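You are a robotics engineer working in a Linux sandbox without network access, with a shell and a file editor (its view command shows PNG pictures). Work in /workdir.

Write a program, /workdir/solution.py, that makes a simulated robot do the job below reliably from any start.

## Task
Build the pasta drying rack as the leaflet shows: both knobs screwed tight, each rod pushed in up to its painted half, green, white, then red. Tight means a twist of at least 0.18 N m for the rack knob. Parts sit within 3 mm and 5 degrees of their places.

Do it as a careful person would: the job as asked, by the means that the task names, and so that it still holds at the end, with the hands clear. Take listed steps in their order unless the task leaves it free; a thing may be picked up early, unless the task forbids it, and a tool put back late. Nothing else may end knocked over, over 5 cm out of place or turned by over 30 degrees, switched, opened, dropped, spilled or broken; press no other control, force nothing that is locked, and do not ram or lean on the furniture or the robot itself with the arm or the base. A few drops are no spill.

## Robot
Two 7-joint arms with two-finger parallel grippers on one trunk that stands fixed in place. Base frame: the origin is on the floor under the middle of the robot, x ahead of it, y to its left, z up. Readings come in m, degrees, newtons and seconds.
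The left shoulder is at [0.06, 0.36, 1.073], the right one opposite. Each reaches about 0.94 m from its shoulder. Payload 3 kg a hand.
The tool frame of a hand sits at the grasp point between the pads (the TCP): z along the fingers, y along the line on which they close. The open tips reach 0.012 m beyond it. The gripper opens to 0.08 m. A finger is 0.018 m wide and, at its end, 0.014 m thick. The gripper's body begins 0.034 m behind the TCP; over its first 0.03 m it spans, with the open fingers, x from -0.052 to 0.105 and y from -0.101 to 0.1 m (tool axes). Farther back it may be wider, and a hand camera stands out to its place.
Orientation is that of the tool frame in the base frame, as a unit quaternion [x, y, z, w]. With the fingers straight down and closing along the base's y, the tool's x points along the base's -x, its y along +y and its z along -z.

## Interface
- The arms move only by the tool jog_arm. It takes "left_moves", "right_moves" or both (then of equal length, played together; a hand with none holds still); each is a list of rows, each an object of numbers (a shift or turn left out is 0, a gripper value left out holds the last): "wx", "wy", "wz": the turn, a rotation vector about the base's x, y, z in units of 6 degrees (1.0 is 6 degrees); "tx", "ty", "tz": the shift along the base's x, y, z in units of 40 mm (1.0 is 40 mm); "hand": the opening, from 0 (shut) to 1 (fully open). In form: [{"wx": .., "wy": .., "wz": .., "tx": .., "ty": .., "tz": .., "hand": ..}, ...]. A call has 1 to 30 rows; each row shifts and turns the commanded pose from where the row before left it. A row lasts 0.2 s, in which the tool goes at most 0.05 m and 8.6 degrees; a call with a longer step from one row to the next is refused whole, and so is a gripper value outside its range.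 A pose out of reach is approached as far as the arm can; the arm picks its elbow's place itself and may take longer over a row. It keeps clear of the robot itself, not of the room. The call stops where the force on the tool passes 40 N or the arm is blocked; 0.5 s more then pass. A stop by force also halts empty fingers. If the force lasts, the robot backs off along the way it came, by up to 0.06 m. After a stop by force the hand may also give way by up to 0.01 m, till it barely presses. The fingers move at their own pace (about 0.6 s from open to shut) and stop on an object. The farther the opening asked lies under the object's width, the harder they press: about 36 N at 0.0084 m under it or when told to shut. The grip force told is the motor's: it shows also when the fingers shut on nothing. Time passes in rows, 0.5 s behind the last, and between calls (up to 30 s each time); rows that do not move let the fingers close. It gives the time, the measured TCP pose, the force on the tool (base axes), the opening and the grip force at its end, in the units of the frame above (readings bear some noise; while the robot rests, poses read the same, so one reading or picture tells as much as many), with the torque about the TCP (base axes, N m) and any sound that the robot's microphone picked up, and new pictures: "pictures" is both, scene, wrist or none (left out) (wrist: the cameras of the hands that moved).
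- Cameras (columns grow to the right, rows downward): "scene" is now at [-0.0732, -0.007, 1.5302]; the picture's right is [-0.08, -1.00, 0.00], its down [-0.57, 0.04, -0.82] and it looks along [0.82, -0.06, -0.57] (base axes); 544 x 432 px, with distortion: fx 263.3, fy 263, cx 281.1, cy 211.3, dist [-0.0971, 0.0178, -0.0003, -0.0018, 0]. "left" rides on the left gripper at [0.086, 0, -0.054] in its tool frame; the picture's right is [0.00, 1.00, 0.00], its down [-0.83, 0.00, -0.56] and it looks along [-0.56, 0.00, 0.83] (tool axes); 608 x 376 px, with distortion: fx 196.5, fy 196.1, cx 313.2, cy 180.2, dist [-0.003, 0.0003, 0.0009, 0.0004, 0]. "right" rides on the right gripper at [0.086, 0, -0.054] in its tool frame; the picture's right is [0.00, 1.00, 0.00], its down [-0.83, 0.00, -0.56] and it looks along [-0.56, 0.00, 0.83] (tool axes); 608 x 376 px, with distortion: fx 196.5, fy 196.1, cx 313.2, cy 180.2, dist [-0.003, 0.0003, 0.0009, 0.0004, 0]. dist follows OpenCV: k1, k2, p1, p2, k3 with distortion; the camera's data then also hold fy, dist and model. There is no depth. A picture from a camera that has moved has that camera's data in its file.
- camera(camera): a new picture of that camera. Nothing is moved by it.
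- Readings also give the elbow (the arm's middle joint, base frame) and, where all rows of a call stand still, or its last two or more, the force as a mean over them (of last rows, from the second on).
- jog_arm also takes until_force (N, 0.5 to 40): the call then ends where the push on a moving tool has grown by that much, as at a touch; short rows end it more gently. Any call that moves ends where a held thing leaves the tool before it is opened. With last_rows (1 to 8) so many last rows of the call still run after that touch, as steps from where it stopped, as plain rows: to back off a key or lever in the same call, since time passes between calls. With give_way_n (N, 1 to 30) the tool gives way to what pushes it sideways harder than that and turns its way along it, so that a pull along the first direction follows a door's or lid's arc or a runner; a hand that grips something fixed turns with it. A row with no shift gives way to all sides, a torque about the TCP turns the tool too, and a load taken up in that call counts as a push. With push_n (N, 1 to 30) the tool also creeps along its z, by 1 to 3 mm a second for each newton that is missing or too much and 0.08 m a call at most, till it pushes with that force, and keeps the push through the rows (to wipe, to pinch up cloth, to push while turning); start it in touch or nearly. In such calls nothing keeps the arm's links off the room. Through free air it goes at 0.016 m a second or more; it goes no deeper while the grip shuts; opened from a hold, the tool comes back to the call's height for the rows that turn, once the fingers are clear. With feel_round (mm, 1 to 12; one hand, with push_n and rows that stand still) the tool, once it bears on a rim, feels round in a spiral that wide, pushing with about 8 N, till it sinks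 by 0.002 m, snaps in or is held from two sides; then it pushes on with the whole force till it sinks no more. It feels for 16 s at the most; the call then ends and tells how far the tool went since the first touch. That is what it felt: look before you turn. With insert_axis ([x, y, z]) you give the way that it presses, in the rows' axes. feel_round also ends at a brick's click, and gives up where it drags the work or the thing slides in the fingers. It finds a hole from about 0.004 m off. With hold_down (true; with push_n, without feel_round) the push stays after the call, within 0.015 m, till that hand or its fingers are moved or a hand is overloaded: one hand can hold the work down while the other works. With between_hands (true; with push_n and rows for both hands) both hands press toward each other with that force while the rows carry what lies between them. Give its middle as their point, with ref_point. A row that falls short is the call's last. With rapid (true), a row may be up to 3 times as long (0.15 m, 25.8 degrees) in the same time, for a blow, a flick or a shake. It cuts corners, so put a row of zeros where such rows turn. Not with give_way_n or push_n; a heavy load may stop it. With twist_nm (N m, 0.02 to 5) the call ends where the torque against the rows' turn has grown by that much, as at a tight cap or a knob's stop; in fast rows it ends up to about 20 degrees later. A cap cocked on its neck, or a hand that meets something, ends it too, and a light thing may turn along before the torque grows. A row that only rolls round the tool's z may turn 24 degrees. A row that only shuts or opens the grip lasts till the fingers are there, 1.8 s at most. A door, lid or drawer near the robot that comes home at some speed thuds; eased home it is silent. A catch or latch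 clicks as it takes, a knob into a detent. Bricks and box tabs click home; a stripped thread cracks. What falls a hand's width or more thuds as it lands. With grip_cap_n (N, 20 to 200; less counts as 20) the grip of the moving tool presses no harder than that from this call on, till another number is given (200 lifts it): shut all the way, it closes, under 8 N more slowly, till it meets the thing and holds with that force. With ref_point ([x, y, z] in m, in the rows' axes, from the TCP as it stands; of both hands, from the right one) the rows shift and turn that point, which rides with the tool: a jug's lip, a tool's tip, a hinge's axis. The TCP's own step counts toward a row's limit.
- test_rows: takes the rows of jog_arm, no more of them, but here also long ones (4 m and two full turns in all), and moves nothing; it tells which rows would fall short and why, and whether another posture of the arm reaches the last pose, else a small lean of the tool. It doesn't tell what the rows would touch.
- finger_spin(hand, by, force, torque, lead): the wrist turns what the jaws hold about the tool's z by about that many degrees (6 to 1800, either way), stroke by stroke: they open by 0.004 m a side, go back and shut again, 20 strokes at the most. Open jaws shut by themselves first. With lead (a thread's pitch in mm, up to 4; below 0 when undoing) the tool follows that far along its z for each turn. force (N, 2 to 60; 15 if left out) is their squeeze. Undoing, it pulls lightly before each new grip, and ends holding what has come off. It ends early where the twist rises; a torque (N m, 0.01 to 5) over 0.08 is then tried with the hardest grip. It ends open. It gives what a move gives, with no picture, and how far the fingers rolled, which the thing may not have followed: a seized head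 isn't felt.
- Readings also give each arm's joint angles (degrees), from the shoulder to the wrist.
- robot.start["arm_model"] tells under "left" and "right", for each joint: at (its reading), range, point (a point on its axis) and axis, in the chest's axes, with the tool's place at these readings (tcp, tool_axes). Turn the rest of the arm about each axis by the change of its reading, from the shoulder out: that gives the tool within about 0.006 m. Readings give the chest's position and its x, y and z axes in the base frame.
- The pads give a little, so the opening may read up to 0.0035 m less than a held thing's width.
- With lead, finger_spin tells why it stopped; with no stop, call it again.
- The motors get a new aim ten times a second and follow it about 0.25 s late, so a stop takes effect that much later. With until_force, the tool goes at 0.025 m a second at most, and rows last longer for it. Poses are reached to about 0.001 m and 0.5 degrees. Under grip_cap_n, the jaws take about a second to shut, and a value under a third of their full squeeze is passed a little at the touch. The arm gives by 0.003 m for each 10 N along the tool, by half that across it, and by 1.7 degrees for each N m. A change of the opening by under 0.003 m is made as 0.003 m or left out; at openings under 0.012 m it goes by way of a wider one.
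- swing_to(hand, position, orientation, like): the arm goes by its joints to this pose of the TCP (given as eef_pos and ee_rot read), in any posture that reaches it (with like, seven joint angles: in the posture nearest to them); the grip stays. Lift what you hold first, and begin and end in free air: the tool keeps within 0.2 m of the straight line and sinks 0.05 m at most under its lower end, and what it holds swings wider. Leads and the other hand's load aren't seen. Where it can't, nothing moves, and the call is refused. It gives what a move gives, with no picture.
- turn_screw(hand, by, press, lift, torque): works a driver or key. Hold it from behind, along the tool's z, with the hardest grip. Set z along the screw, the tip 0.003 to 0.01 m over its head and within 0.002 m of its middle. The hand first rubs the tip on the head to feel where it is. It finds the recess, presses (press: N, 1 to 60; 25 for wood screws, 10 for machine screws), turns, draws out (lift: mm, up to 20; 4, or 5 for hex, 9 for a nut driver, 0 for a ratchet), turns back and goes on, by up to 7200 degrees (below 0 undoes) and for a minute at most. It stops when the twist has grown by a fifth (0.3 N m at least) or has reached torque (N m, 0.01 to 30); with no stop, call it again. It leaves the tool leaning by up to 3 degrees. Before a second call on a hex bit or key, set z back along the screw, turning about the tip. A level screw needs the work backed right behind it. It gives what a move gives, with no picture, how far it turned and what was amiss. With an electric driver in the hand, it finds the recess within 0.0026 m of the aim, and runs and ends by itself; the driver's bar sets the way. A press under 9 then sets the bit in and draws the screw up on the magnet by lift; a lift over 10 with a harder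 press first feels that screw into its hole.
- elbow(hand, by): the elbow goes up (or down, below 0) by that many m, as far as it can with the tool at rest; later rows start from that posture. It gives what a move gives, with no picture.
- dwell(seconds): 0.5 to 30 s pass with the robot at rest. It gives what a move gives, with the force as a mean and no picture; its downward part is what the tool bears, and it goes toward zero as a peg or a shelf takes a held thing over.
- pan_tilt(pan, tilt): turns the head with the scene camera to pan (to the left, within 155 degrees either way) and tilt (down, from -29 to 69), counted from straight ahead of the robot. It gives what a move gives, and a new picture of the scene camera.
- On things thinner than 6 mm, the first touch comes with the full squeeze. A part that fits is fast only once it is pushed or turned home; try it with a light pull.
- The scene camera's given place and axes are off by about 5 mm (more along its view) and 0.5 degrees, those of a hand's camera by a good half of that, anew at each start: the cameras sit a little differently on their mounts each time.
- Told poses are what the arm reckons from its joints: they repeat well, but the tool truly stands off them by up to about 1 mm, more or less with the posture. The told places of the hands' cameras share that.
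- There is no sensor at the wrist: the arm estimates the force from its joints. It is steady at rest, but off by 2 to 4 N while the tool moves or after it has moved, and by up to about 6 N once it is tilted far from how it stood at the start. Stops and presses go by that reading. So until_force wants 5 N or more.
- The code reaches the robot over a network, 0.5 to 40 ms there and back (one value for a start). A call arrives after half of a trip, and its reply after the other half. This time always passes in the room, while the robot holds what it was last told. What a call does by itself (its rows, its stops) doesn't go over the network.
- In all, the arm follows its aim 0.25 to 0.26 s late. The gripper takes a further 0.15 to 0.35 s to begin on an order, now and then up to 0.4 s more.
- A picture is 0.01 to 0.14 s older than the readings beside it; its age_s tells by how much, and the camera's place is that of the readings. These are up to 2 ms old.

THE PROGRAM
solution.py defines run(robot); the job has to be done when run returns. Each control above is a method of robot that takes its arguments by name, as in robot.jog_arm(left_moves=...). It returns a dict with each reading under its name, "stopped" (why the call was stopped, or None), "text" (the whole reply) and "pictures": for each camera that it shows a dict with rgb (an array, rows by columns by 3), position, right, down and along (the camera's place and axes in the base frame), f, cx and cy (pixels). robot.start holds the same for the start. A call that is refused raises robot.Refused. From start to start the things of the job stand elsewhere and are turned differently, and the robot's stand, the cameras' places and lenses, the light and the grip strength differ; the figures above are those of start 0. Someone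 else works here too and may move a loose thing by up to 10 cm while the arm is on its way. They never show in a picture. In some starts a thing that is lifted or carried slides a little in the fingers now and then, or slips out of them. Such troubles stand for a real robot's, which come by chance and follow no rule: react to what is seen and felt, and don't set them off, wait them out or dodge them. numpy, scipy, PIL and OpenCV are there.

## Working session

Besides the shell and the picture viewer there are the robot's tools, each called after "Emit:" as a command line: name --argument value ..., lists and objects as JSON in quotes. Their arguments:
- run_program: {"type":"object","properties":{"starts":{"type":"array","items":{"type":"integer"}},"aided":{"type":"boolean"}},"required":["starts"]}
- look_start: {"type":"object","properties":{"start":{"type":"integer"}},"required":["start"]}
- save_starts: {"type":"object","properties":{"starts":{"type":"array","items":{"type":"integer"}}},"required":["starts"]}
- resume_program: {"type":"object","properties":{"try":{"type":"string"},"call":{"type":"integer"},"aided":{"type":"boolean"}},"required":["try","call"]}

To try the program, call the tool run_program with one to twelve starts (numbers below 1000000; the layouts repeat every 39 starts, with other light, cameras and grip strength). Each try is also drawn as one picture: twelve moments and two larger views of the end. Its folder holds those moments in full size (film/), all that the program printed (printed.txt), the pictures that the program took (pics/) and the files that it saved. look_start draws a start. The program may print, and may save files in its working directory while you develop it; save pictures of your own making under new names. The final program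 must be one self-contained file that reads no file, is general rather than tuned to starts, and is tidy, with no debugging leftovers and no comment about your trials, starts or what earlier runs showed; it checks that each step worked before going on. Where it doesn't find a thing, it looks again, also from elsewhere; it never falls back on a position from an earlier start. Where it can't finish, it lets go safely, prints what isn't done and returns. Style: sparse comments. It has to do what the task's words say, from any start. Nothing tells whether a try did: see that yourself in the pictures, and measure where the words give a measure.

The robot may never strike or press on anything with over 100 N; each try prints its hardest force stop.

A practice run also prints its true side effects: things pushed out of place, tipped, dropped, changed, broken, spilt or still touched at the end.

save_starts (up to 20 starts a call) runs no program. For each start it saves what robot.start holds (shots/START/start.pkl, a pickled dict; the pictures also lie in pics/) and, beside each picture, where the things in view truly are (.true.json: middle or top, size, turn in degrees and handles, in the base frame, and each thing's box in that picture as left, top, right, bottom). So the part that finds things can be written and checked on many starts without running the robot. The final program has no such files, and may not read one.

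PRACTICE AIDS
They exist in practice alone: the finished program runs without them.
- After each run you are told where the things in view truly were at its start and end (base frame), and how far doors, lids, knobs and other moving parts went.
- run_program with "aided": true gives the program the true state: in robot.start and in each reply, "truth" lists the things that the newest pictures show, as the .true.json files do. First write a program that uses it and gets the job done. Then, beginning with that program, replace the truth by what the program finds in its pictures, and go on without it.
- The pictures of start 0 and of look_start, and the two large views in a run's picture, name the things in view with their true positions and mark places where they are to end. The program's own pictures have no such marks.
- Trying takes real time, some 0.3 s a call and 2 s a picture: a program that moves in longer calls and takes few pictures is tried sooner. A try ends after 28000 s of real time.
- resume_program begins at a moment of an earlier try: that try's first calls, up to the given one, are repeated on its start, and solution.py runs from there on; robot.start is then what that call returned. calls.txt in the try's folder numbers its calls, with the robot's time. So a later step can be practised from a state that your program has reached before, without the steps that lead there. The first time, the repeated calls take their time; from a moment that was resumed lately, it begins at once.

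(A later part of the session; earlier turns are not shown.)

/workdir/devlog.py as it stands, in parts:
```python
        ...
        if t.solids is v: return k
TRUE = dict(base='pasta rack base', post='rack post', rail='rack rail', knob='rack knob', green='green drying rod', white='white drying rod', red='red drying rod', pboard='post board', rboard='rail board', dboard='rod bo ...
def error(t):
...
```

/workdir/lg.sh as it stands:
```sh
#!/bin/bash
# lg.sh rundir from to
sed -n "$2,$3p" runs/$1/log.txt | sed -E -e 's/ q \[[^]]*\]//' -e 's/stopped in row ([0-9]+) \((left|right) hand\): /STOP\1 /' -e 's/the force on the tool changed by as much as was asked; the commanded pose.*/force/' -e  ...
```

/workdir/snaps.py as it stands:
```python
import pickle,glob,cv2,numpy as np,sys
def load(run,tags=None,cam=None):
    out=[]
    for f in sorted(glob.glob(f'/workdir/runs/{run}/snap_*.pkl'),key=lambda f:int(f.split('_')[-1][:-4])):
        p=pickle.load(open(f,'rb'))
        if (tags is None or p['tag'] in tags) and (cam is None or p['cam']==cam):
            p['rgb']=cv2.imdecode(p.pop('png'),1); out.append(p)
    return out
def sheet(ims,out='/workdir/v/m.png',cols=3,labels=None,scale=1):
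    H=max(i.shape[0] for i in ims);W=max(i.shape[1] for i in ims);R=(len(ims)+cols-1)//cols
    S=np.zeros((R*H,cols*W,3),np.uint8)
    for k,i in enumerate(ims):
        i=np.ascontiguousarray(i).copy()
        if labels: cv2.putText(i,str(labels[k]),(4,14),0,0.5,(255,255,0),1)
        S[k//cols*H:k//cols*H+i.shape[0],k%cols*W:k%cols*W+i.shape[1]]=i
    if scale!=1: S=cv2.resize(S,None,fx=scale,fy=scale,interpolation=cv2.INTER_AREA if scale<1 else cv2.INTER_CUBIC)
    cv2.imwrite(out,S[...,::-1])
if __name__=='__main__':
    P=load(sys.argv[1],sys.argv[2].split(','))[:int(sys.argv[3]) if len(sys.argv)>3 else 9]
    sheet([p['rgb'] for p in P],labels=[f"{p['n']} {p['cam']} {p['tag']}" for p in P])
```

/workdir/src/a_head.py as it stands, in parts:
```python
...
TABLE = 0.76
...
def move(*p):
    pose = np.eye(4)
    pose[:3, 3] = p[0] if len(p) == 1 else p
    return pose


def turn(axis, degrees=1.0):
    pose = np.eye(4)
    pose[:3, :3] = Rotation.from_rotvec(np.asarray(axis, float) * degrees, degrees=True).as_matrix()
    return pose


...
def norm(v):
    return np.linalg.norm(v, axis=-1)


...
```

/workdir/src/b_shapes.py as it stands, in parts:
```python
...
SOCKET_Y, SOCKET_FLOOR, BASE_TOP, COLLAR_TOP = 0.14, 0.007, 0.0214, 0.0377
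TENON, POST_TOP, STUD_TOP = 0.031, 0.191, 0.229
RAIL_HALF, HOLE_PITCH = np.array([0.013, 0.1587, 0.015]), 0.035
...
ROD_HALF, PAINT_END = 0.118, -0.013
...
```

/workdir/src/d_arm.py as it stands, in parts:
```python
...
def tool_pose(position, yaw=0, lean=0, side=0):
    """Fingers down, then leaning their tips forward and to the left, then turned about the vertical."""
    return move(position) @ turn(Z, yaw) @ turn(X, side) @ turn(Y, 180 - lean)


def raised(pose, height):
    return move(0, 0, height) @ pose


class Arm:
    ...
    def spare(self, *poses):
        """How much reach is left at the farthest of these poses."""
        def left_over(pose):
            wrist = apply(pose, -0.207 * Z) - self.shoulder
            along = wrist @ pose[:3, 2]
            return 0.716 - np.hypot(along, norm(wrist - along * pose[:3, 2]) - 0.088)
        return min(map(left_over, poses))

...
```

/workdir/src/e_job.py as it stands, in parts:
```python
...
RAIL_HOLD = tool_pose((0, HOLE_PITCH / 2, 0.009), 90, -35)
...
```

```bash
cd /workdir; ./lg.sh 011_start13 5 52 190 | grep -v survey; python3 - <<'E'
from snaps import *
P=[p for p in load('011_start13') if p['n'] in (18,22,25,31,61,62)]
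sheet([p['rgb'] for p in P],labels=[f"{p['n']} {p['cam']} {p['tag']}" for p in P])
for p in P[:4]: print(p['n'],[(t['centre'],t['yaw'],t['tilt']) for t in p['truth'] if t['name']=='rack post'])
E
```

```text
      fit 0.0s 
      fit 0.0s 
      fit 0.1s base 0.98 d5.3 err[-0.6 -0.9] -0.0
      fit 0.3s pboard 0.85 d4.9 [719 500 760] 1.2; post 0.95 d6.0 err[-0.1 0.6 0.5] -0.8; post 0.95 d5.9 err[-0.1 0.1 0.5] -0.8; knob 0.87 d6.7 err[-0.1 0.9 0.5]; knob 1.00 d5.2 err[1.2 0.8 
      fit 0.1s dboard 0.85 d5.6 err[-0.3 -1.5] 0.1
      fit 0.1s rboard 0.97 d3.7 err[-0.5 -0.9] 0.0; rail 0.97 d3.7 err[-0.5 -0.9 0.0] 0.0
      fit 1.3s base 0.99 d0.9 err[-0.7 -0.0] 0.2; pboard 0.99 d2.0 err[-1.2 -0.1] -0.4; rboard 1.00 d1.0 err[-0.7 0.0] 0.2; dboard 0.80 d0.4 err[-0.1 -1.2] 0.1; rail 0.98 d0.8 err[-0.6 -0.2 
14 t18 l set_post/overview [629.6 322.6 1079.9] e [0.3 -0.4 -0.1] [0.1 0.1 -0.2] F [-1 -1 1] Tz -0.23 o79.9 
15 look left set_post/overview
      fit 0.1s base 0.99 d0.3 err[-1.0 -0.2] 0.1
      fit 0.1s pboard 0.97 d0.8 err[-1.2 -0.8] -0.4; post 0.95 d0.8 err[-1.7 -0.7 0.5] -0.4; post 1.00 d0.9 err[-1.8 -0.8 0.5] -0.4; knob 1.00 d0.7 err[-1.7 -0.9 0.5]; knob 1.00 d0.7 err[-0.
      fit 0.1s rboard 1.00 d0.4 err[-0.9 -0.3] 0.1; rail 0.99 d0.4 err[-0.8 -0.5 -0.0] 0.1
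16 t19 l set_post [662.3 445.0 1064.7] e [0.0 0.7 0.7] [-0.4 0.2 -0.3] F [0 -0 1] Tz -0.07 o40.1 
17 t20 l set_post/pick [722.2 444.4 1034.2] e [-0.1 0.1 0.2] [-0.3 0.2 -0.0] F [-2 0 2] Tz -0.26 o40.1 
18 look left set_post/pick
      fit 0.0s post 0.92 d0.6 err[-1.2 -0.4 0.7] -0.1
19 t22 l set_post/pick [722.8 445.1 983.9] e [-0.1 0.4 -0.1] [0.0 0.0 -0.0] F [-0 0 0] Tz -0.19 o40.1 
20 t23 l set_post/pick [722.8 445.1 984.8] e [-0.1 0.4 0.8] [0.0 0.0 -0.0] F [1 0 1] Tz -0.25 o7.1 
21 t25 l set_post [722.8 445.3 1059.4] e [-0.1 0.6 0.4] [0.1 0.0 0.0] F [-1 1 -1] Tz -0.26 o7.1 
22 look left set_post
      fit 0.0s post 0.91 d1.0 err[-1.6 0.2 1.2] -0.1
      fit 0.0s post 0.89 d0.6 err[-1.2 0.0 0.7] -0.0
23 t28 l set_post [779.8 44.3 1051.8] e [0.7 1.7 1.6] [0.1 -0.0 -0.1] F [-2 0 2] Tz -0.41 o7.1 
24 t29 l set_post [819.6 44.8 1038.7] e [0.5 2.2 3.5] [0.0 -0.1 -0.1] F [-1 0 0] Tz -0.22 o7.1 
25 look left put_down/measure
      fit 0.0s post 0.96 d0.5 err[-1.7 1.1 0.5] -0.1
      fit 0.0s post 0.96 d0.4 err[-1.4 1.1 0.2] -0.0
      fit 0.0s base 0.99 d0.4 err[-1.2 -0.3] 0.3
26 t31 l set_post/put_down [819.1 39.5 1014.1] e [-0.0 -0.3 1.4] [-0.0 -0.1 0.0] F [0 3 0] Tz -0.29 o7.1 
27 t34 l set_post/put_down [819.2 40.7 979.7] e [0.1 0.9 11.0] [0.2 -0.2 0.1] F [-2 0 -0] Tz -0.33 o7.1 STOP11 force
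28 t35 l set_post/put_down [819.9 40.8 976.0] e [0.8 1.0 5.8] [0.1 -0.3 -0.1] F [-1 2 6] Tz -0.38 o7.1 
29 t37 l set_post [819.9 41.0 975.9] e [0.8 1.2 5.7] [0.2 -0.2 0.1] F [0 -1 -0] Tz -0.31 o40.5 
30 t38 l set_post [804.3 39.3 1019.7] e [0.2 -0.5 -0.5] [0.2 -0.2 -0.0] F [-0 -1 -0] Tz -0.31 o40.5 
31 look left set_post
      fit 0.1s base 0.98 d0.7 err[-1.8 0.0] 0.1
      fit 0.0s post 0.98 d0.5 err[-1.4 0.4 1.0] 0.0
32 t41 l set_post/overview [629.6 322.6 1080.3] e [1.4 -0.4 0.3] [-0.1 -0.1 -0.2] F [-1 2 -2] Tz -0.37 o40.5 
33 look left set_post/overview
      fit 0.1s base 0.98 d0.8 err[-1.2 0.7] 0.2; post 0.98 d1.0 err[-0.5 0.6 0.9] 0.2
18 [([0.724, 0.445, 0.89], -88.0, 0), ([0.796, 0.447, 0.89], -88.0, 0)]
22 [([0.724, 0.446, 0.965], -88.0, 0), ([0.796, 0.447, 0.89], -88.0, 0)]
25 [([0.821, 0.044, 0.945], -90.0, 0), ([0.796, 0.447, 0.89], -88.0, 0)]
31 [([0.82, 0.043, 0.881], -90.0, 0), ([0.796, 0.447, 0.89], -88.0, 0)]
```

View /workdir/v/m.png

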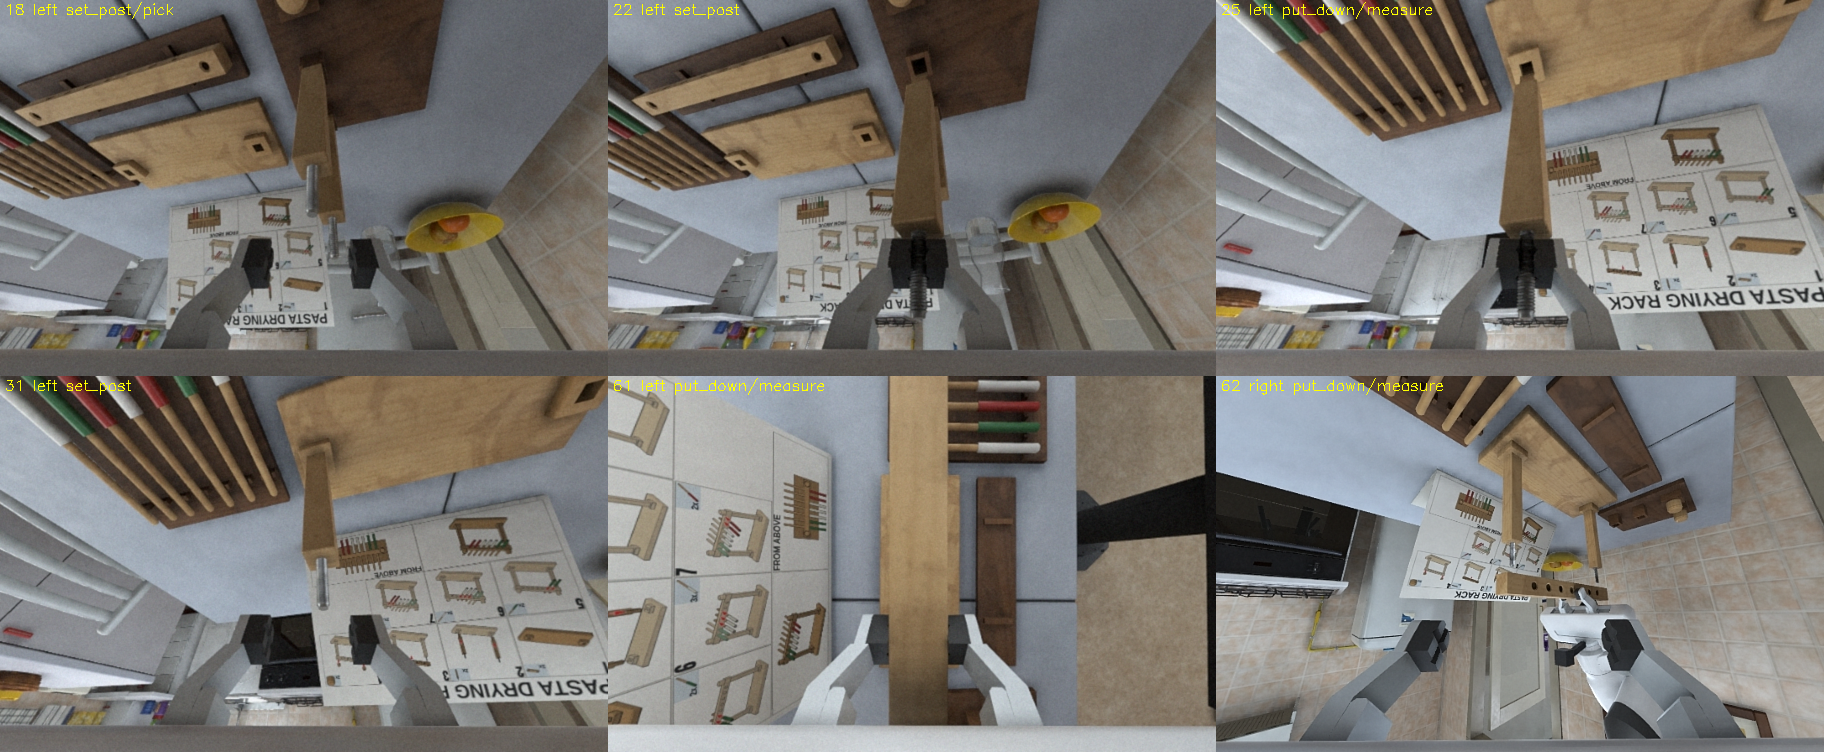

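```bash
cd /workdir; cat > t10.py <<'E'
import re,glob,numpy as np
np.set_printoptions(precision=2,suppress=True)
R=[]
for f in glob.glob('runs/01[01]_*/log.txt'):
    last={};bias={}
    for l in open(f):
        m=re.match(r'(\d+) t(\d+) ([lr]) (.*?) ?\[([-\d. ]+)\] e \[([-\d. ]+)\] \[([-\d. ]+)\] F',l)
        if not m: continue
        h=m[3];p=np.array(m[5].split(),float);e=np.array(m[6].split(),float);w=np.array(m[7].split(),float)
        if 'stop' in l or 'reach' in l or np.abs(e).max()>4: last.pop(h,None); continue
        if h in last:
            d=np.linalg.norm(p-e-last[h][0])
            if d<0.3 or 'stroke' in l or 'back' in l or 'tight' in l: continue
            R.append((d,last[h][2],e,last[h][1],bias.get(h,np.zeros(3)),m[4],w))
        else: d=0
        bias[h]=0.7*bias.get(h,np.zeros(3))+0.3*np.clip(e,-1.2,1.2)
        last[h]=(p-e,e,d)
for lo,hi in ((0.3,6),(6,40),(40,100),(100,900)):
  for plo,phi in ((0,6),(6,60),(60,900)):
    S=[r for r in R if lo<=r[0]<hi and plo<=r[1]<phi]
    if len(S)<8: continue
    e=np.array([r[2] for r in S]);p=np.array([r[3] for r in S]);b=np.array([r[4] for r in S])
    rms=lambda a:np.sqrt((a**2).mean(0))
    print(lo,hi,'prev',plo,phi,len(S),'raw',rms(e),'-prev',rms(e-p),'-.5prev',rms(e-.5*p),'-bias',rms(e-b),'rot',rms(np.array([r[6] for r in S])))
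E
python3 t10.py
```

```text
0.3 6 prev 0 6 477 raw [0.39 0.59 0.97] -prev [0.4  0.44 0.42] -.5prev [0.34 0.44 0.64] -bias [0.35 0.45 0.72] rot [0.16 0.16 0.48]
0.3 6 prev 6 60 26 raw [0.74 0.71 0.57] -prev [0.52 0.42 0.61] -.5prev [0.5  0.42 0.49] -bias [0.49 0.32 0.48] rot [0.09 0.14 0.22]
0.3 6 prev 60 900 18 raw [0.71 0.65 0.65] -prev [0.29 0.52 0.63] -.5prev [0.43 0.5  0.5 ] -bias [0.36 0.34 0.38] rot [0.14 0.28 0.17]
6 40 prev 0 6 16 raw [0.78 0.68 0.74] -prev [0.35 0.47 0.38] -.5prev [0.51 0.44 0.48] -bias [0.53 0.43 0.57] rot [0.16 0.32 0.31]
6 40 prev 6 60 19 raw [0.75 0.86 0.7 ] -prev [0.43 0.72 1.05] -.5prev [0.46 0.54 0.64] -bias [0.27 0.52 0.55] rot [0.16 0.14 0.26]
6 40 prev 60 900 18 raw [0.97 0.81 1.02] -prev [0.44 0.55 0.45] -.5prev [0.64 0.61 0.58] -bias [0.57 0.51 0.53] rot [0.11 0.41 0.34]
40 100 prev 0 6 14 raw [0.85 1.04 0.43] -prev [0.4  0.55 0.46] -.5prev [0.57 0.74 0.4 ] -bias [0.38 0.76 0.4 ] rot [0.16 0.18 0.19]
40 100 prev 6 60 21 raw [0.69 0.79 0.71] -prev [0.65 0.66 0.66] -.5prev [0.47 0.64 0.49] -bias [0.44 0.44 0.35] rot [0.13 0.2  0.26]
40 100 prev 60 900 145 raw [0.62 0.76 0.79] -prev [0.45 0.74 0.66] -.5prev [0.46 0.61 0.65] -bias [0.39 0.52 0.62] rot [0.14 0.19 0.19]
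100 900 prev 0 6 65 raw [0.66 0.7  0.49] -prev [0.52 0.57 0.61] -.5prev [0.49 0.52 0.43] -bias [0.5 0.5 0.5] rot [0.16 0.15 0.22]
100 900 prev 6 60 69 raw [0.78 0.93 0.82] -prev [0.5  0.87 0.75] -.5prev [0.57 0.81 0.7 ] -bias [0.48 0.77 0.65] rot [0.16 0.28 0.24]
100 900 prev 60 900 127 raw [0.65 0.91 0.74] -prev [0.58 0.77 0.66] -.5prev [0.52 0.73 0.63] -bias [0.52 0.74 0.61] rot [0.18 0.22 0.22]
```

```bash
cd /workdir; python3 - <<'E'
from snaps import *
A=load('010_start1')
def first(tag,k=0): return [p for p in A if p['tag']==tag][k]
P=[first('rod_pre'),first('rod_lift'),first('rod_hover'),first('rod_enter'),first('rod_done',3),first('rod_hover',5),first('knob_hover'),first('knob_hover',1),first('knob_done',0)]
sheet([p['rgb'] for p in P],labels=[f"{p['n']} {p['cam']} {p['tag']}" for p in P])
E
grep -h '^rod \|^range\|^done' runs/010_start*/log.txt | tr '\n' ';'
```

```text
range 45 8.48512753410759 -53.51487246589241;range 35 19.92400821913371 -60.07599178086629;range 45 8.430369517890309 -53.56963048210969;done 2217.9093828180717;range 15 66.34252033605026 -93.65747966394974;done 2340.5409065073736;rod green 0 right spare 0.036 0.055 0 20;rod green 1 right spare 0.034 0.07 0 0;rod white 2 right spare 0.042 0.055 0 0;rod white 3 right spare 0.061 0.055 0 0;rod white 4 right spare 0.079 0.055 0 0;rod red 5 right spare 0.096 0.055 0 0;rod red 6 right spare 0.111 0.055 0 0;range 25 39.3587260741561 -84.6412739258439;range 25 27.755163655503775 -72.24483634449622;done 3001.3927196965037;range 25 53.03773946891657 -58.96226053108343;range 35 28.109639552553404 -53.8903604474466;range 25 54.642819498436964 -93.35718050156304;range 0 60.48625450008353 -189.51374549991647;range 25 22.28551296660597 -73.71448703339402;done 3002.381266677798;range 25 69.72592679139535 -82.27407320860465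;range 15 72.28126004732825 -87.71873995267175;range 45 0.8302064963706393 -51.169793503629364;done 2263.1362409569706;range 15 66.27857822023586 -93.72142177976414;done 2274.575901673265;rod green 0 right spare 0.034 0.055 0 20;rod green 1 right spare 0.005 0.088 0 55;rod white 2 right spare 0.033 0.088 0 55;rod white 2 left spare 0.034 0.055 0 0;rod white 3 right spare 0.028 0.055 0 40;rod white 4 left spare 0.037 0.055 0 0;rod red 5 right spare 0.049 0.055 0 20;rod red 6 right spare 0.031 0.055 0 0;range 45 14.459989642308308 -45.54001035769169;
```

View /workdir/v/m.png

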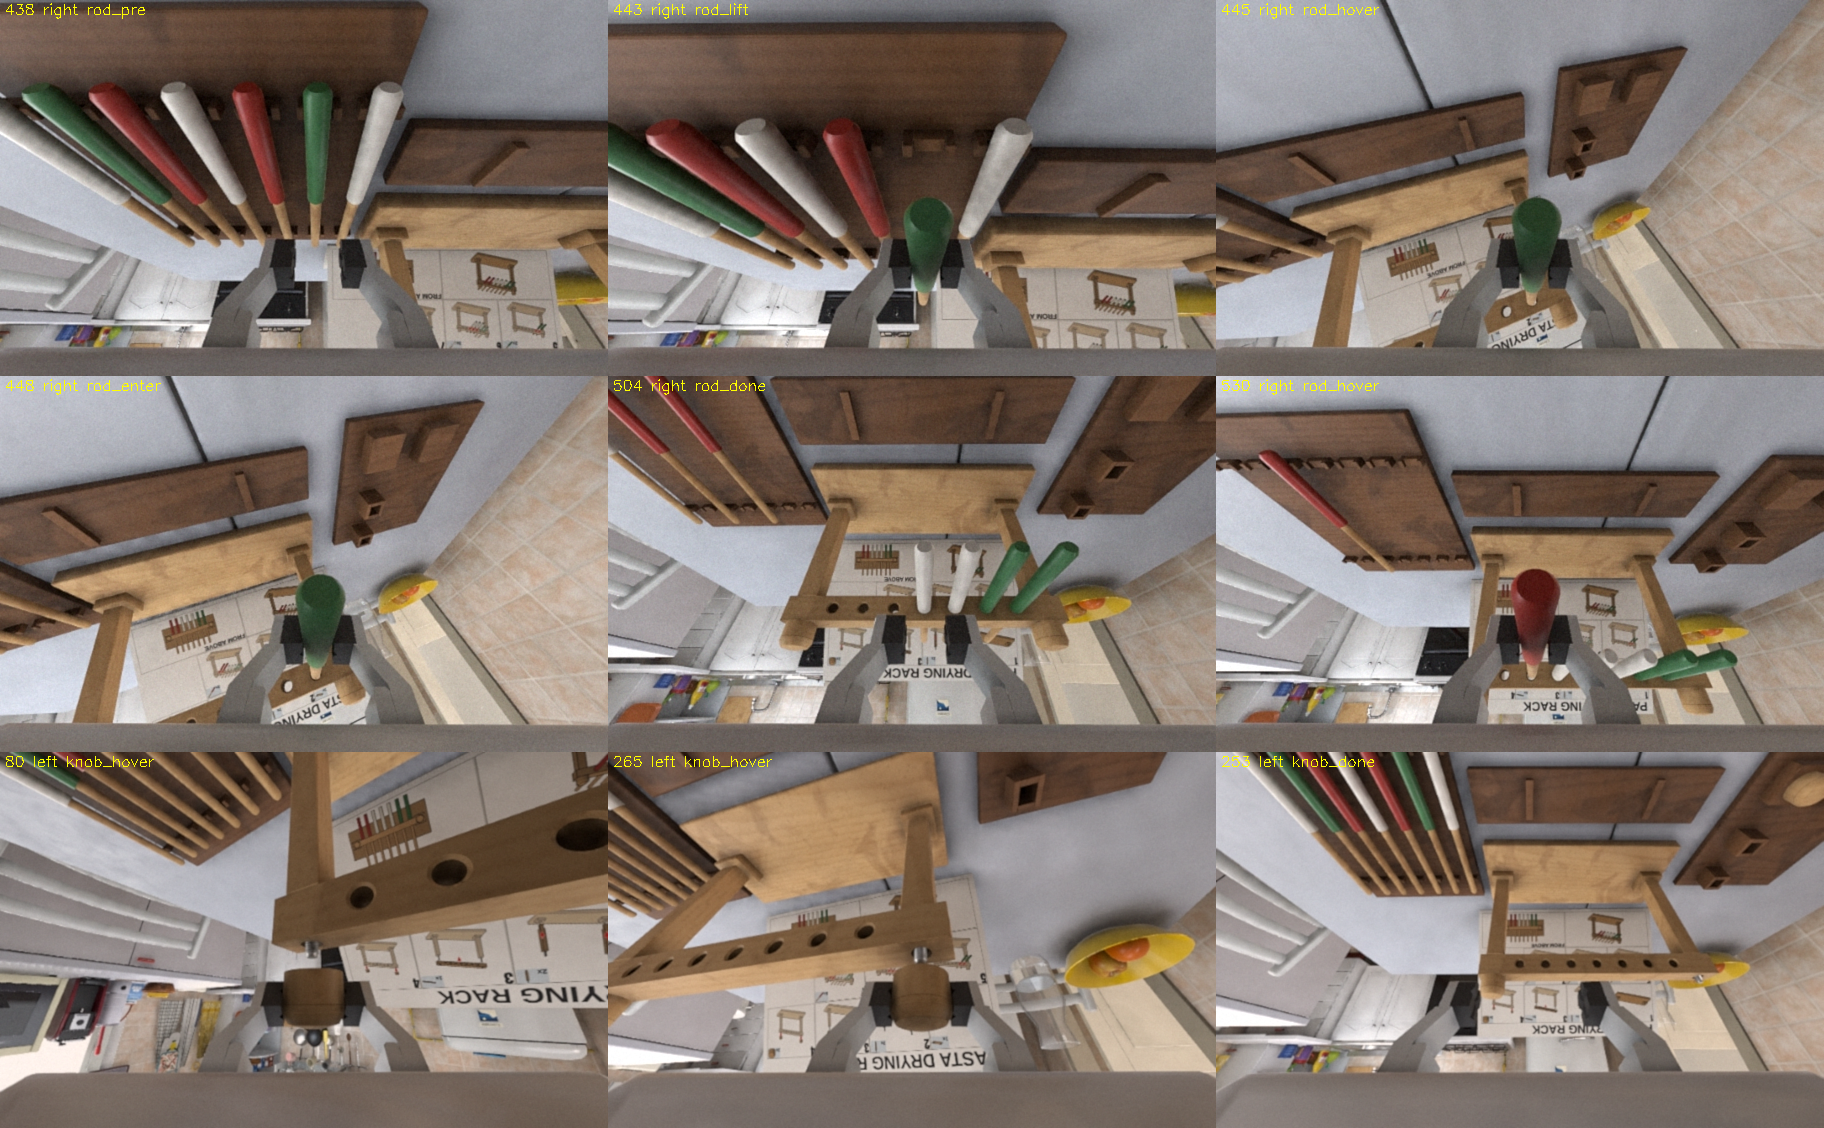

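```bash
cd /workdir; cat > t9.py <<'E'
from dev import *
class A(Arm):
    def __init__(s,side): s.shoulder=np.array([0.06,0.36*side,1.073])
L=A(1);R=A(-1)
for bx,by in ((0.82,0.033),(0.827,0.033),(0.82,0.083),(0.838,0.083),(0.845,0.133)):
    S=move(bx,by-0.14,TABLE+SOCKET_FLOOR)
    print(bx,by,[(l,y,round(L.spare(*(raised(S,h)@tool_pose((0,0,POST_TOP+0.017),y,l) for h in (0,0.06)))*1000)) for l in (15,20,25,30,35) for y in (-15,-30)])
seen=set()
for i in range(39):
    T={}
    for c in ('scene','left','right'):
        for t in json.load(open(f'shots/{i}/pics/000_{c}.true.json'))['things']:
            T.setdefault(t['name'],{})[tuple(t['centre'])]=t
    rail=np.array(list(T['rack rail'])[0]); bx,by=rail[0]+0.138,rail[1]
    hover=lambda: raised(move(bx,by,TABLE+SOCKET_FLOOR+POST_TOP+RAIL_HALF[2]),0.05)@RAIL_HOLD
    x0=bx
    while L.spare(hover())<0.004: bx-=0.001
    out=[];k=0
    for col in ('green','white','red'):
        for c,t in sorted(T[col+' drying rod'].items(),key=lambda c:-c[0][1]):
            rod=move(c)@turn(Z,t['yaw']+90); seat=move(bx,by+(3-k)*HOLE_PITCH,0.973); k+=1
            best=None
            for arm,rolls in ((R,[(0,0),(0,20),(0,40),(0,55)]),(L,[(0,0),(-14,0)])):
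                for gd in (0.055,0.07,0.088):
                    for s0,s1 in rolls:
                        H=tool_pose((PAINT_END-gd,0,0.0035),0,20)
                        m=arm.spare(rod@turn(X,s0)@H,seat@turn(X,s1)@H)
                        sc=min(m,0.02)-0.003*(arm is L)-0.05*gd-0.00005*(s1-s0)
                        if best is None or sc>best[0]: best=(sc,m,'LR'[arm is R],gd,s1-s0)
            out.append('%s%d/%d/%d'%(best[2],best[1]*1000,best[3]*1000,best[4]))
    print(i,'%.3f>%.3f %.3f'%(x0,bx,by),' '.join(out))
E
python3 t9.py
```

```text
0.82 0.033 [(15, -15, -52), (15, -30, -50), (20, -15, -36), (20, -30, -33), (25, -15, -21), (25, -30, -17), (30, -15, -7), (30, -30, -3), (35, -15, 6), (35, -30, 10)]
0.827 0.033 [(15, -15, -58), (15, -30, -56), (20, -15, -42), (20, -30, -39), (25, -15, -27), (25, -30, -23), (30, -15, -13), (30, -30, -9), (35, -15, 0), (35, -30, 4)]
0.82 0.083 [(15, -15, -27), (15, -30, -25), (20, -15, -11), (20, -30, -9), (25, -15, 5), (25, -30, 7), (30, -15, 19), (30, -30, 22), (35, -15, 32), (35, -30, 35)]
0.838 0.083 [(15, -15, -42), (15, -30, -41), (20, -15, -26), (20, -30, -24), (25, -15, -10), (25, -30, -8), (30, -15, 4), (30, -30, 6), (35, -15, 17), (35, -30, 19)]
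0.845 0.133 [(15, -15, -26), (15, -30, -25), (20, -15, -9), (20, -30, -8), (25, -15, 6), (25, -30, 7), (30, -15, 21), (30, -30, 22), (35, -15, 34), (35, -30, 35)]
0 0.820>0.820 0.033 R36/55/20 R21/55/0 R42/55/0 R61/55/0 R78/55/0 R95/55/0 R110/55/0
1 0.820>0.820 0.033 R36/55/20 R21/55/0 R42/55/0 R61/55/0 R78/55/0 R95/55/0 R110/55/0
2 0.820>0.820 0.233 L135/55/0 L47/55/0 L154/55/0 L92/55/0 R28/55/40 R22/55/20 R42/55/20
3 0.820>0.820 0.133 L83/55/0 R25/55/40 R31/70/20 R39/55/20 R24/55/0 R44/55/0 R63/55/0
4 0.820>0.820 0.133 L75/55/0 R25/55/40 R31/70/20 R39/55/20 R24/55/0 R44/55/0 R63/55/0
5 0.820>0.820 0.033 R36/55/20 R21/55/0 R42/55/0 R61/55/0 R78/55/0 R95/55/0 R110/55/0
6 0.820>0.820 0.083 R34/55/40 R28/55/20 R24/70/0 R33/55/0 R53/55/0 R71/55/0 R88/55/0
7 0.870>0.826 0.033 R31/55/20 R29/70/0 R37/55/0 R56/55/0 R73/55/0 R90/55/0 R105/55/0
8 0.820>0.820 0.033 R36/55/20 R21/55/0 R42/55/0 R61/55/0 R78/55/0 R95/55/0 R110/55/0
9 0.870>0.836 0.083 R21/55/40 R27/70/20 R34/55/20 R20/55/0 R39/55/0 R57/55/0 R74/55/0
10 0.820>0.820 0.133 L75/55/0 R25/55/40 R31/70/20 R39/55/20 R24/55/0 R44/55/0 R63/55/0
11 0.820>0.820 0.033 R36/55/20 R21/55/0 R42/55/0 R61/55/0 R78/55/0 R95/55/0 R110/55/0
12 0.820>0.820 0.083 R34/55/40 R28/55/20 R24/70/0 R33/55/0 R53/55/0 R71/55/0 R88/55/0
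13 0.820>0.820 0.183 L106/55/0 R19/88/40 R28/55/55 R22/70/20 R31/55/20 R27/70/0 R36/55/0
14 0.820>0.820 0.083 R34/55/40 R28/55/20 R24/70/0 R33/55/0 R53/55/0 R71/55/0 R88/55/0
15 0.820>0.820 0.133 L75/55/0 R25/55/40 R31/70/20 R39/55/20 R24/55/0 R44/55/0 R63/55/0
16 0.870>0.848 0.183 L87/55/0 L24/55/14 L106/55/0 R25/55/55 R20/70/20 R27/55/20 R25/70/0
17 0.820>0.820 0.083 R34/55/40 R28/55/20 R24/70/0 R33/55/0 R53/55/0 R71/55/0 R88/55/0
18 0.820>0.820 0.083 R34/55/40 R28/55/20 R24/70/0 R33/55/0 R53/55/0 R71/55/0 R88/55/0
19 0.820>0.820 0.233 L135/55/0 L47/55/0 L154/55/0 L92/55/0 R28/55/40 R22/55/20 R42/55/20
20 0.820>0.820 0.083 R34/55/40 R28/55/20 R24/70/0 R33/55/0 R53/55/0 R71/55/0 R88/55/0
21 0.820>0.820 0.083 R34/55/40 R28/55/20 R24/70/0 R33/55/0 R53/55/0 R71/55/0 R88/55/0
22 0.820>0.820 0.133 L75/55/0 R25/55/40 R31/70/20 R39/55/20 R24/55/0 R44/55/0 R63/55/0
23 0.870>0.844 0.133 L37/55/0 R29/70/55 R25/55/40 R19/55/20 R38/55/20 R24/55/0 R43/55/0
24 0.820>0.820 0.033 R36/55/20 R21/55/0 R42/55/0 R61/55/0 R78/55/0 R95/55/0 R110/55/0
25 0.870>0.844 0.133 L37/55/0 R29/70/55 R25/55/40 R19/55/20 R38/55/20 R24/55/0 R43/55/0
26 0.870>0.848 0.183 L74/55/0 L22/70/14 L93/55/0 R25/55/55 R20/70/20 R27/55/20 R25/70/0
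27 0.870>0.844 0.133 L37/55/0 R29/70/55 R25/55/40 R19/55/20 R38/55/20 R24/55/0 R43/55/0
28 0.870>0.848 0.183 L63/55/0 L24/88/14 L83/55/0 R25/55/55 R20/70/20 R27/55/20 R25/70/0
29 0.820>0.820 0.133 L75/55/0 R25/55/40 R31/70/20 R39/55/20 R24/55/0 R44/55/0 R63/55/0
30 0.820>0.820 0.183 L126/55/0 L32/55/0 R28/55/55 R22/70/20 R31/55/20 R27/70/0 R36/55/0
31 0.820>0.820 0.133 L75/55/0 R25/55/40 R31/70/20 R39/55/20 R24/55/0 R44/55/0 R63/55/0
32 0.820>0.820 0.183 L117/55/0 L30/55/0 R28/55/55 R22/70/20 R31/55/20 R27/70/0 R36/55/0
33 0.820>0.820 0.133 L75/55/0 R25/55/40 R31/70/20 R39/55/20 R24/55/0 R44/55/0 R63/55/0
34 0.870>0.844 0.133 L59/55/0 R29/70/55 R25/55/40 R19/55/20 R38/55/20 R24/55/0 R43/55/0
35 0.870>0.826 0.033 R31/55/20 R29/70/0 R37/55/0 R56/55/0 R73/55/0 R90/55/0 R105/55/0
36 0.820>0.820 0.033 R36/55/20 R21/55/0 R42/55/0 R61/55/0 R78/55/0 R95/55/0 R110/55/0
37 0.820>0.820 0.133 L75/55/0 R25/55/40 R31/70/20 R39/55/20 R24/55/0 R44/55/0 R63/55/0
38 0.870>0.844 0.133 L37/55/0 R29/70/55 R25/55/40 R19/55/20 R38/55/20 R24/55/0 R43/55/0
```

```bash
cd /workdir; for s in 0 1 7 9; do echo S$s; grep -A14 -m1 '^range' runs/010_start$s/log.txt | grep ' q ' | sed -E 's/ e \[.* q / q /' | cut -c1-100|head -9; done; grep -h 'tight' runs/010_start1/log.txt | cut -c1-150 | head -9
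```

```text
S0
65 t76 l  [620.0 335.3 950.4] q [-9 11 12 124 -3 46 5] 
67 t78 l  [660.3 377.0 861.9] q [-46 33 44 134 9 -8 -48] 
69 t80 l  [660.7 379.0 812.2] q [-43 41 39 132 7 -14 -50] 
70 t82 l grip [660.7 378.9 812.2] q [-43 41 39 132 7 -14 -50] 
72 t84 l lift [660.1 378.3 841.9] q [-45 36 42 134 8 -11 -48] 
73 t87 l  [769.7 -104.8 1043.3] q [15 46 26 71 -31 33 18] 
75 t88 l  [820.2 -105.2 1021.8] q [19 60 26 49 -29 40 11] 
77 t89 l off [0.002 0.    0.   ] [822.1 -105.3 1018.1] q [28 62 13 41 -33 48 37] 
79 t91 l touch [821.7 -106.2 1013.9] q [28 62 13 42 -33 47 37] stopped in row 6 (left hand): the for
S1
69 t76 l  [619.4 333.3 950.9] q [-9 11 12 124 -3 45 5] 
71 t79 l  [660.3 376.7 862.0] q [-47 33 44 134 8 -8 -48] 
73 t81 l  [660.5 378.6 811.8] q [-43 41 39 132 7 -13 -49] 
74 t82 l grip [660.5 378.7 811.8] q [-43 41 39 132 7 -13 -49] 
76 t84 l lift [660.6 378.7 842.3] q [-45 36 41 133 7 -10 -48] 
77 t88 l  [769.5 -106.9 1043.7] q [16 46 25 70 -31 34 18] 
79 t88 l  [819.6 -106.7 1022.7] q [19 60 25 49 -29 40 11] 
81 t90 l off [-0. -0. -0.] [819.8 -106.4 1018.2] q [28 61 13 43 -33 47 37] 
83 t92 l touch [819.9 -106.6 1013.8] q [28 61 13 43 -33 47 37] stopped in row 6 (left hand): the for
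S7
80 t97 l  [618.5 334.2 950.6] q [32 12 -30 124 8 46 -3] 
82 t99 l  [709.1 379.5 862.3] q [-11 30 14 116 72 8 -96] 
84 t100 l  [709.4 379.0 812.1] q [-15 38 19 112 82 4 -109] 
85 t102 l grip [709.2 378.8 811.5] q [-15 38 19 112 82 4 -108] 
87 t103 l lift [709.1 378.5 840.9] q [-13 33 16 115 76 6 -101] 
88 t108 l  [781.5 -104.4 1043.9] q [38 45 -7 68 6 32 -1] 
90 t110 l  [830.3 -106.7 1021.0] q [34 62 -6 42 6 42 -2] 
92 t111 l off [-0. -0. -0.] [829.2 -106.1 1018.0] q [38 69 -18 29 1 51 27] 
94 t113 l touch [829.7 -106.3 1013.1] q [38 70 -17 28 1 51 27] stopped in row 6 (left hand): the for
S9
75 t92 l  [620.3 387.9 950.2] q [44 16 -48 123 17 47 -15] 
77 t93 l  [699.7 422.1 861.6] q [6 29 -10 116 84 20 -104] 
79 t94 l  [700.0 422.1 812.0] q [4 36 -8 113 92 19 -113] 
80 t96 l grip [699.5 422.9 811.3] q [4 36 -8 113 92 19 -113] 
82 t97 l lift [699.3 422.1 841.6] q [5 32 -9 115 87 20 -107] 
83 t102 l  [799.1 -50.1 1042.3] q [45 44 -22 73 22 31 -10] 
85 t104 l  [848.9 -51.5 1020.6] q [38 58 -20 51 22 38 -9] 
87 t105 l off [0.     0.0012 0.    ] [848.2 -50.2 1017.9] q [44 63 -32 46 17 44 21] 
89 t106 l touch [848.5 -50.8 1006.9] q [44 63 -32 47 17 43 21] 
241 t335 l tight [819.7 -108.0 1006.0] e [-0.3 -1.0 -0.1] [0.4 -0.1 0.7] F [0 4 2] Tz 0.35 o31.6 q [49 62 -29 50 -9 38 52] 
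242 t336 l tight [819.1 -108.5 1006.1] e [-0.9 -1.5 0.0] [0.2 0.2 0.4] F [0 3 -1] Tz 0.12 o30.9 q [48 60 -26 54 -9 33 46] 
243 t337 l tight [819.0 -108.0 1006.2] e [-1.0 -1.0 0.1] [0.3 0.1 0.5] F [-1 4 -2] Tz 0.28 o30.9 q [46 58 -23 57 -8 28 40] 
244 t338 l tight [819.3 -108.1 1006.2] e [-0.7 -1.1 0.1] [0.4 0.1 0.5] F [-0 3 0] Tz 0.3 o30.9 q [44 57 -20 59 -8 25 34] 
246 t338 l tight [819.5 -107.8 1006.2] e [-0.5 -0.8 0.1] [0.5 -0.2 0.6] F [-0 3 0] Tz 0.28 o30.9 q [41 56 -15 61 -7 22 27] 
247 t339 l tight [819.4 -108.4 1006.1] e [-0.6 -1.4 0.0] [0.4 0.2 0.4] F [-3 2 2] Tz 0.29 o30.9 q [38 55 -10 62 -6 20 19] 
248 t340 l tight [819.3 -108.1 1006.1] e [-0.7 -1.1 0.0] [0.5 0.0 0.7] F [-2 2 -0] Tz 0.42 o30.9 q [35 54 -5 63 -6 19 12] 
249 t341 l tight [819.5 -107.7 1006.2] e [-0.5 -0.7 0.1] [0.1 -0.2 0.7] F [0 3 -0] Tz 0.32 o31.3 q [30 54 2 63 -5 18 4] 
421 t590 l tight [821.8 175.9 1005.2] e [0.4 0.9 0.0] [-0.1 -0.0 0.3] F [1 -0 -1] Tz 0.2 o30.9 q [30 51 -24 57 4 72 75] 
```

```bash
cd /workdir; for s in 1 2 13; do echo S$s; awk '/stroke (19|2[0-9])[0-9][0-9]/{on=1} /^==/{on=0} on' runs/010_start$s/log.txt | grep -v ' grip \| back ' | sed -E -e 's/ q \[[^]]*\]//' -e 's/stopped in row ([0-9]+) .*/STOP\1/' -e 's/pasta rack //' -e 's/rack //' -e 's/^[0-9]+ t[0-9]+ l //' -e 's/\[[0-9. -]+\] e/e/' -e 's/F \[[^]]*\] //' | cut -c1-90 | head -42 | paste -sd'|' | sed -E 's/ +/ /g'; done
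```

```text
S1
stroke 1953 e [-0.3 -1.1 2.3] [0.2 0.0 0.1] Tz 0.26 o31.3 | knob [0.82, -0.107, 1.002] 79.0 0 [0.988, 1.015]| base [0.82, 0.033, 0.779] -90.0 0 [0.76, 0.798]|stroke 2015 e [-0.1 -0.5 1.9] [0.0 -0.2 0.2] Tz 0.47 o30.6 |stroke 2076 e [-0.1 -0.6 2.2] [-0.1 -0.1 -0.1] Tz 0.03 o30.9 |stroke 2139 e [-0.7 -1.7 3.2] [-0.1 -0.2 0.9] Tz 0.5 o30.9 |stroke 2200 e [0.8 0.6 3.4] [-0.2 -0.1 44.3] Tz 0.29 o30.9 STOP4| knob [0.817, -0.105, 1.002] -82.0 0 [0.988, 1.015]|done 2217.9093828180717| e [-0.5 -1.7 0.5] [0.3 0.1 0.4] Tz 0.21 o46.6 |tight e [-0.3 -1.0 -0.1] [0.4 -0.1 0.7] Tz 0.35 o31.6 |tight e [-0.9 -1.5 0.0] [0.2 0.2 0.4] Tz 0.12 o30.9 |tight e [-1.0 -1.0 0.1] [0.3 0.1 0.5] Tz 0.28 o30.9 |tight e [-0.7 -1.1 0.1] [0.4 0.1 0.5] Tz 0.3 o30.9 | knob [0.818, -0.107, 1.002] -82.0 1 [0.988, 1.015]| base [0.819, 0.035, 0.779] -91.0 0 [0.76, 0.798]|tight e [-0.5 -0.8 0.1] [0.5 -0.2 0.6] Tz 0.28 o30.9 |tight e [-0.6 -1.4 0.0] [0.4 0.2 0.4] Tz 0.29 o30.9 |tight e [-0.7 -1.1 0.0] [0.5 0.0 0.7] Tz 0.42 o30.9 |tight e [-0.5 -0.7 0.1] [0.1 -0.2 0.7] Tz 0.32 o31.3 | knob [0.818, -0.105, 1.001] -83.0 0 [0.988, 1.015]| base [0.819, 0.035, 0.779] -91.0 0 [0.76, 0.798]| e [-0.4 -1.2 0.2] [0.3 -0.0 0.1] Tz 0.2 o56.1 | knob [0.818, -0.105, 1.001] -82.0 0 [0.988, 1.015]| base [0.819, 0.035, 0.779] -91.0 0 [0.76, 0.798]|stroke 1917 e [-0.6 -0.8 6.7] [-0.1 -0.1 0.2] Tz 0.11 o30.9 | knob [0.821, 0.175, 1.002] 84.0 0 [0.988, 1.015]| base [0.819, 0.035, 0.779] -91.0 0 [0.76, 0.798]|stroke 2077 e [-0.7 -0.7 7.3] [0.1 -0.1 26.7] Tz -0.02 o30.9 STOP18| knob [0.821, 0.175, 1.001] -47.0 0 [0.988, 1.015]|stroke 2210 e [0.1 0.1 0.4] [-0.2 -0.3 148.9] Tz -0.2 o30.9 STOP3| knob [0.821, 0.175, 1.001] -48.0 0 [0.988, 1.015]|stroke 2221 e [0.2 0.6 0.1] [-0.0 -0.1 147.1] Tz 0.09 o30.9 STOP3| knob [0.821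, 0.175, 1.001] -49.0 0 [0.988, 1.015]|stroke 2234 e [0.5 0.8 0.9] [0.2 -0.2 156.7] Tz -0.28 o30.6 STOP2| knob [0.821, 0.175, 1.002] -45.0 0 [0.988, 1.015]|stroke 2237 e [-0.4 0.3 0.5] [0.1 -0.1 150.5] Tz -0.2 o30.9 STOP2| knob [0.82, 0.175, 1.001] -47.0 0 [0.988, 1.015]|stroke 2247 e [-0.3 0.3 -0.0] [-0.0 -0.2 146.5] Tz 0.08 o30.9 STOP3| knob [0.82, 0.175, 1.001] -49.0 0 [0.988, 1.015]|stroke 2260 e [0.5 0.2 -0.3] [-0.2 0.1 156.7] Tz -0.27 o30.6 STOP2| knob [0.821, 0.175, 1.002] -47.0 0 [0.988, 1.015]
S2
stroke 1921 e [-0.1 1.3 7.1] [-0.0 0.0 0.5] Tz -0.07 o31.0 | knob [0.82, 0.094, 1.002] 83.0 0 [0.988, 1.015]| base [0.82, 0.233, 0.779] -90.0 0 [0.76, 0.798]|stroke 2068 e [-0.4 1.3 7.3] [-0.0 -0.1 0.7] Tz -0.1 o30.7 |stroke 2215 e [-0.9 -0.4 8.7] [0.1 -0.2 65.7] Tz 0.03 o0.0 STOP11|LOST left| e [-0.1 0.3 0.3] [0.1 -0.1 0.0] Tz 0.01 o80.0 | post [0.799, 0.098, 0.881] -96.0 0| post [0.821, 0.377, 0.882] -94.0 0| rail [0.809, 0.237, 0.973] -95.0 0| green drying rod [0.735, -0.016, 0.79] -90.0 90| green drying rod [0.735, -0.158, 0.79] -90.0 90| white drying rod [0.735, 0.02, 0.79] -90.0 90| white drying rod [0.735, -0.088, 0.79] -90.0 90| white drying rod [0.735, -0.196, 0.79] -90.0 90| red drying rod [0.735, -0.052, 0.79] -90.0 90| red drying rod [0.735, -0.124, 0.79] -90.0 90| knob [0.799, 0.098, 1.001] -22.0 0| knob [0.66, 0.498, 0.807] -90.0 0| base [0.81, 0.238, 0.779] -95.0 0| leaflet [1.051, 0.233, 0.893] -90.0 0| rail board [0.682, 0.233, 0.771] -90.0 0| rod board [0.735, -0.087, 0.774] -90.0 0
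S13
```

```bash
cd /workdir; awk '/^range/{on=1} on' runs/010_start2/log.txt | grep -v ' grip ' | sed -E -e 's/ q \[[^]]*\]//' | cut -c1-260 | awk 'NR>12&&NR<26'; echo ...; grep -B3 -A2 'stroke 2215' runs/010_start2/log.txt | cut -c1-330
```

```text
80 t95 l stroke 0 [819.4 93.9 1013.0] e [-0.6 0.9 0.0] [-0.1 -0.2 -0.2] F [2 1 -0] Tz -0.14 o30.7 
     rack knob [0.82, 0.093, 1.008] -158.0 0 [0.995, 1.022]
     pasta rack base [0.82, 0.233, 0.779] -90.0 0 [0.76, 0.798]
83 t99 l back [820.1 94.8 1013.9] e [0.1 1.8 0.9] [-0.1 0.1 0.1] F [-1 0 -2] Tz -0.03 o46.7 
85 t105 l stroke 148 [819.8 93.7 1013.5] e [-0.2 0.7 1.0] [0.2 -0.2 0.0] F [1 0 -2] Tz -0.1 o30.7 
87 t108 l back [819.8 93.3 1013.1] e [-0.2 0.3 0.6] [0.1 -0.2 0.2] F [-2 1 -1] Tz -0.13 o46.7 
89 t114 l stroke 296 [819.6 94.7 1013.2] e [-0.4 1.7 1.2] [-0.0 -0.2 0.1] F [2 -1 -1] Tz -0.13 o31.4 
91 t118 l back [819.8 93.8 1012.9] e [-0.2 0.8 0.9] [-0.2 -0.2 0.1] F [-1 0 -1] Tz -0.03 o46.4 
93 t123 l stroke 444 [820.1 94.1 1012.8] e [0.1 1.1 1.4] [0.1 -0.2 -0.1] F [1 -0 -1] Tz -0.09 o30.7 
     rack knob [0.82, 0.093, 1.007] 118.0 0 [0.993, 1.02]
     pasta rack base [0.82, 0.233, 0.779] -90.0 0 [0.76, 0.798]
96 t126 l back [820.0 93.5 1013.0] e [0.0 0.5 1.6] [0.0 0.0 0.1] F [-2 0 -1] Tz -0.1 o46.7 
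98 t132 l stroke 592 [819.7 94.3 1012.9] e [-0.3 1.3 2.0] [-0.1 -0.3 0.3] F [2 -0 -1] Tz -0.13 o30.7 
...
142 t228 l grip [819.7 94.3 1013.0] e [-0.3 1.3 7.2] [-0.0 -0.1 0.7] F [1 -0 -1] Tz -0.14 o46.7 q [17 54 -7 47 31 76 -86] 
143 t230 l back [820.1 94.9 1013.3] e [0.1 1.9 7.5] [0.0 -0.1 0.6] F [-1 0 -1] Tz -0.08 o46.7 q [46 64 -52 46 22 75 71] 
144 t232 l grip [819.9 93.8 1013.5] e [-0.1 0.8 7.7] [-0.0 -0.0 0.5] F [-1 -0 -0] Tz 0.04 o30.7 q [46 64 -52 46 22 76 71] 
145 t235 l stroke 2215 [819.1 92.6 1014.0] e [-0.9 -0.4 8.7] [0.1 -0.2 65.7] F [1 -2 1] Tz 0.03 o0.0 q [38 41 -26 78 29 41 -25] stopped in row 11 (left hand): the held thing left the tool; the commanded pose is now the measured one
LOST left
147 t237 l  [819.0 92.9 1114.3] e [-0.1 0.3 0.3] [0.1 -0.1 0.0] F [0 -0 -1] Tz 0.01 o80.0 q [37 37 -27 71 25 52 -20] 
```

```bash
cd /workdir; cat > solution.py <<'E'
import numpy as np
from scipy.spatial.transform import Rotation as R
def run(robot):
    L=robot.start
    def do(row,n=20):
        nonlocal L
        M=robot.jog_arm(left_moves=[row]*n)
        d=(np.array(M['left_eef_pos'])-L['left_eef_pos'])*1000; w=(R.from_quat(M['left_ee_rot'])*R.from_quat(L['left_ee_rot']).inv()).as_rotvec(degrees=True)
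        print(row,d.round(1),w.round(1)); L=M
    for v in (0.001,0.002,0.004,0.008): do({'tz':v})
    for v in (0.001,0.002,0.004,0.008): do({'tz':-v,'wz':0.3 if v in(0.001,0.004) else -0.3})
    for v in (0.004,0.01,0.02): do({'wy':v})
    for v in (0.004,0.01,0.02): do({'wy':-v,'tx':0.05 if v!=0.01 else -0.1})
    for v in (0.002,0.004): do({'tz':v,'tx':0.05})
E
```

```text
(no output)
```

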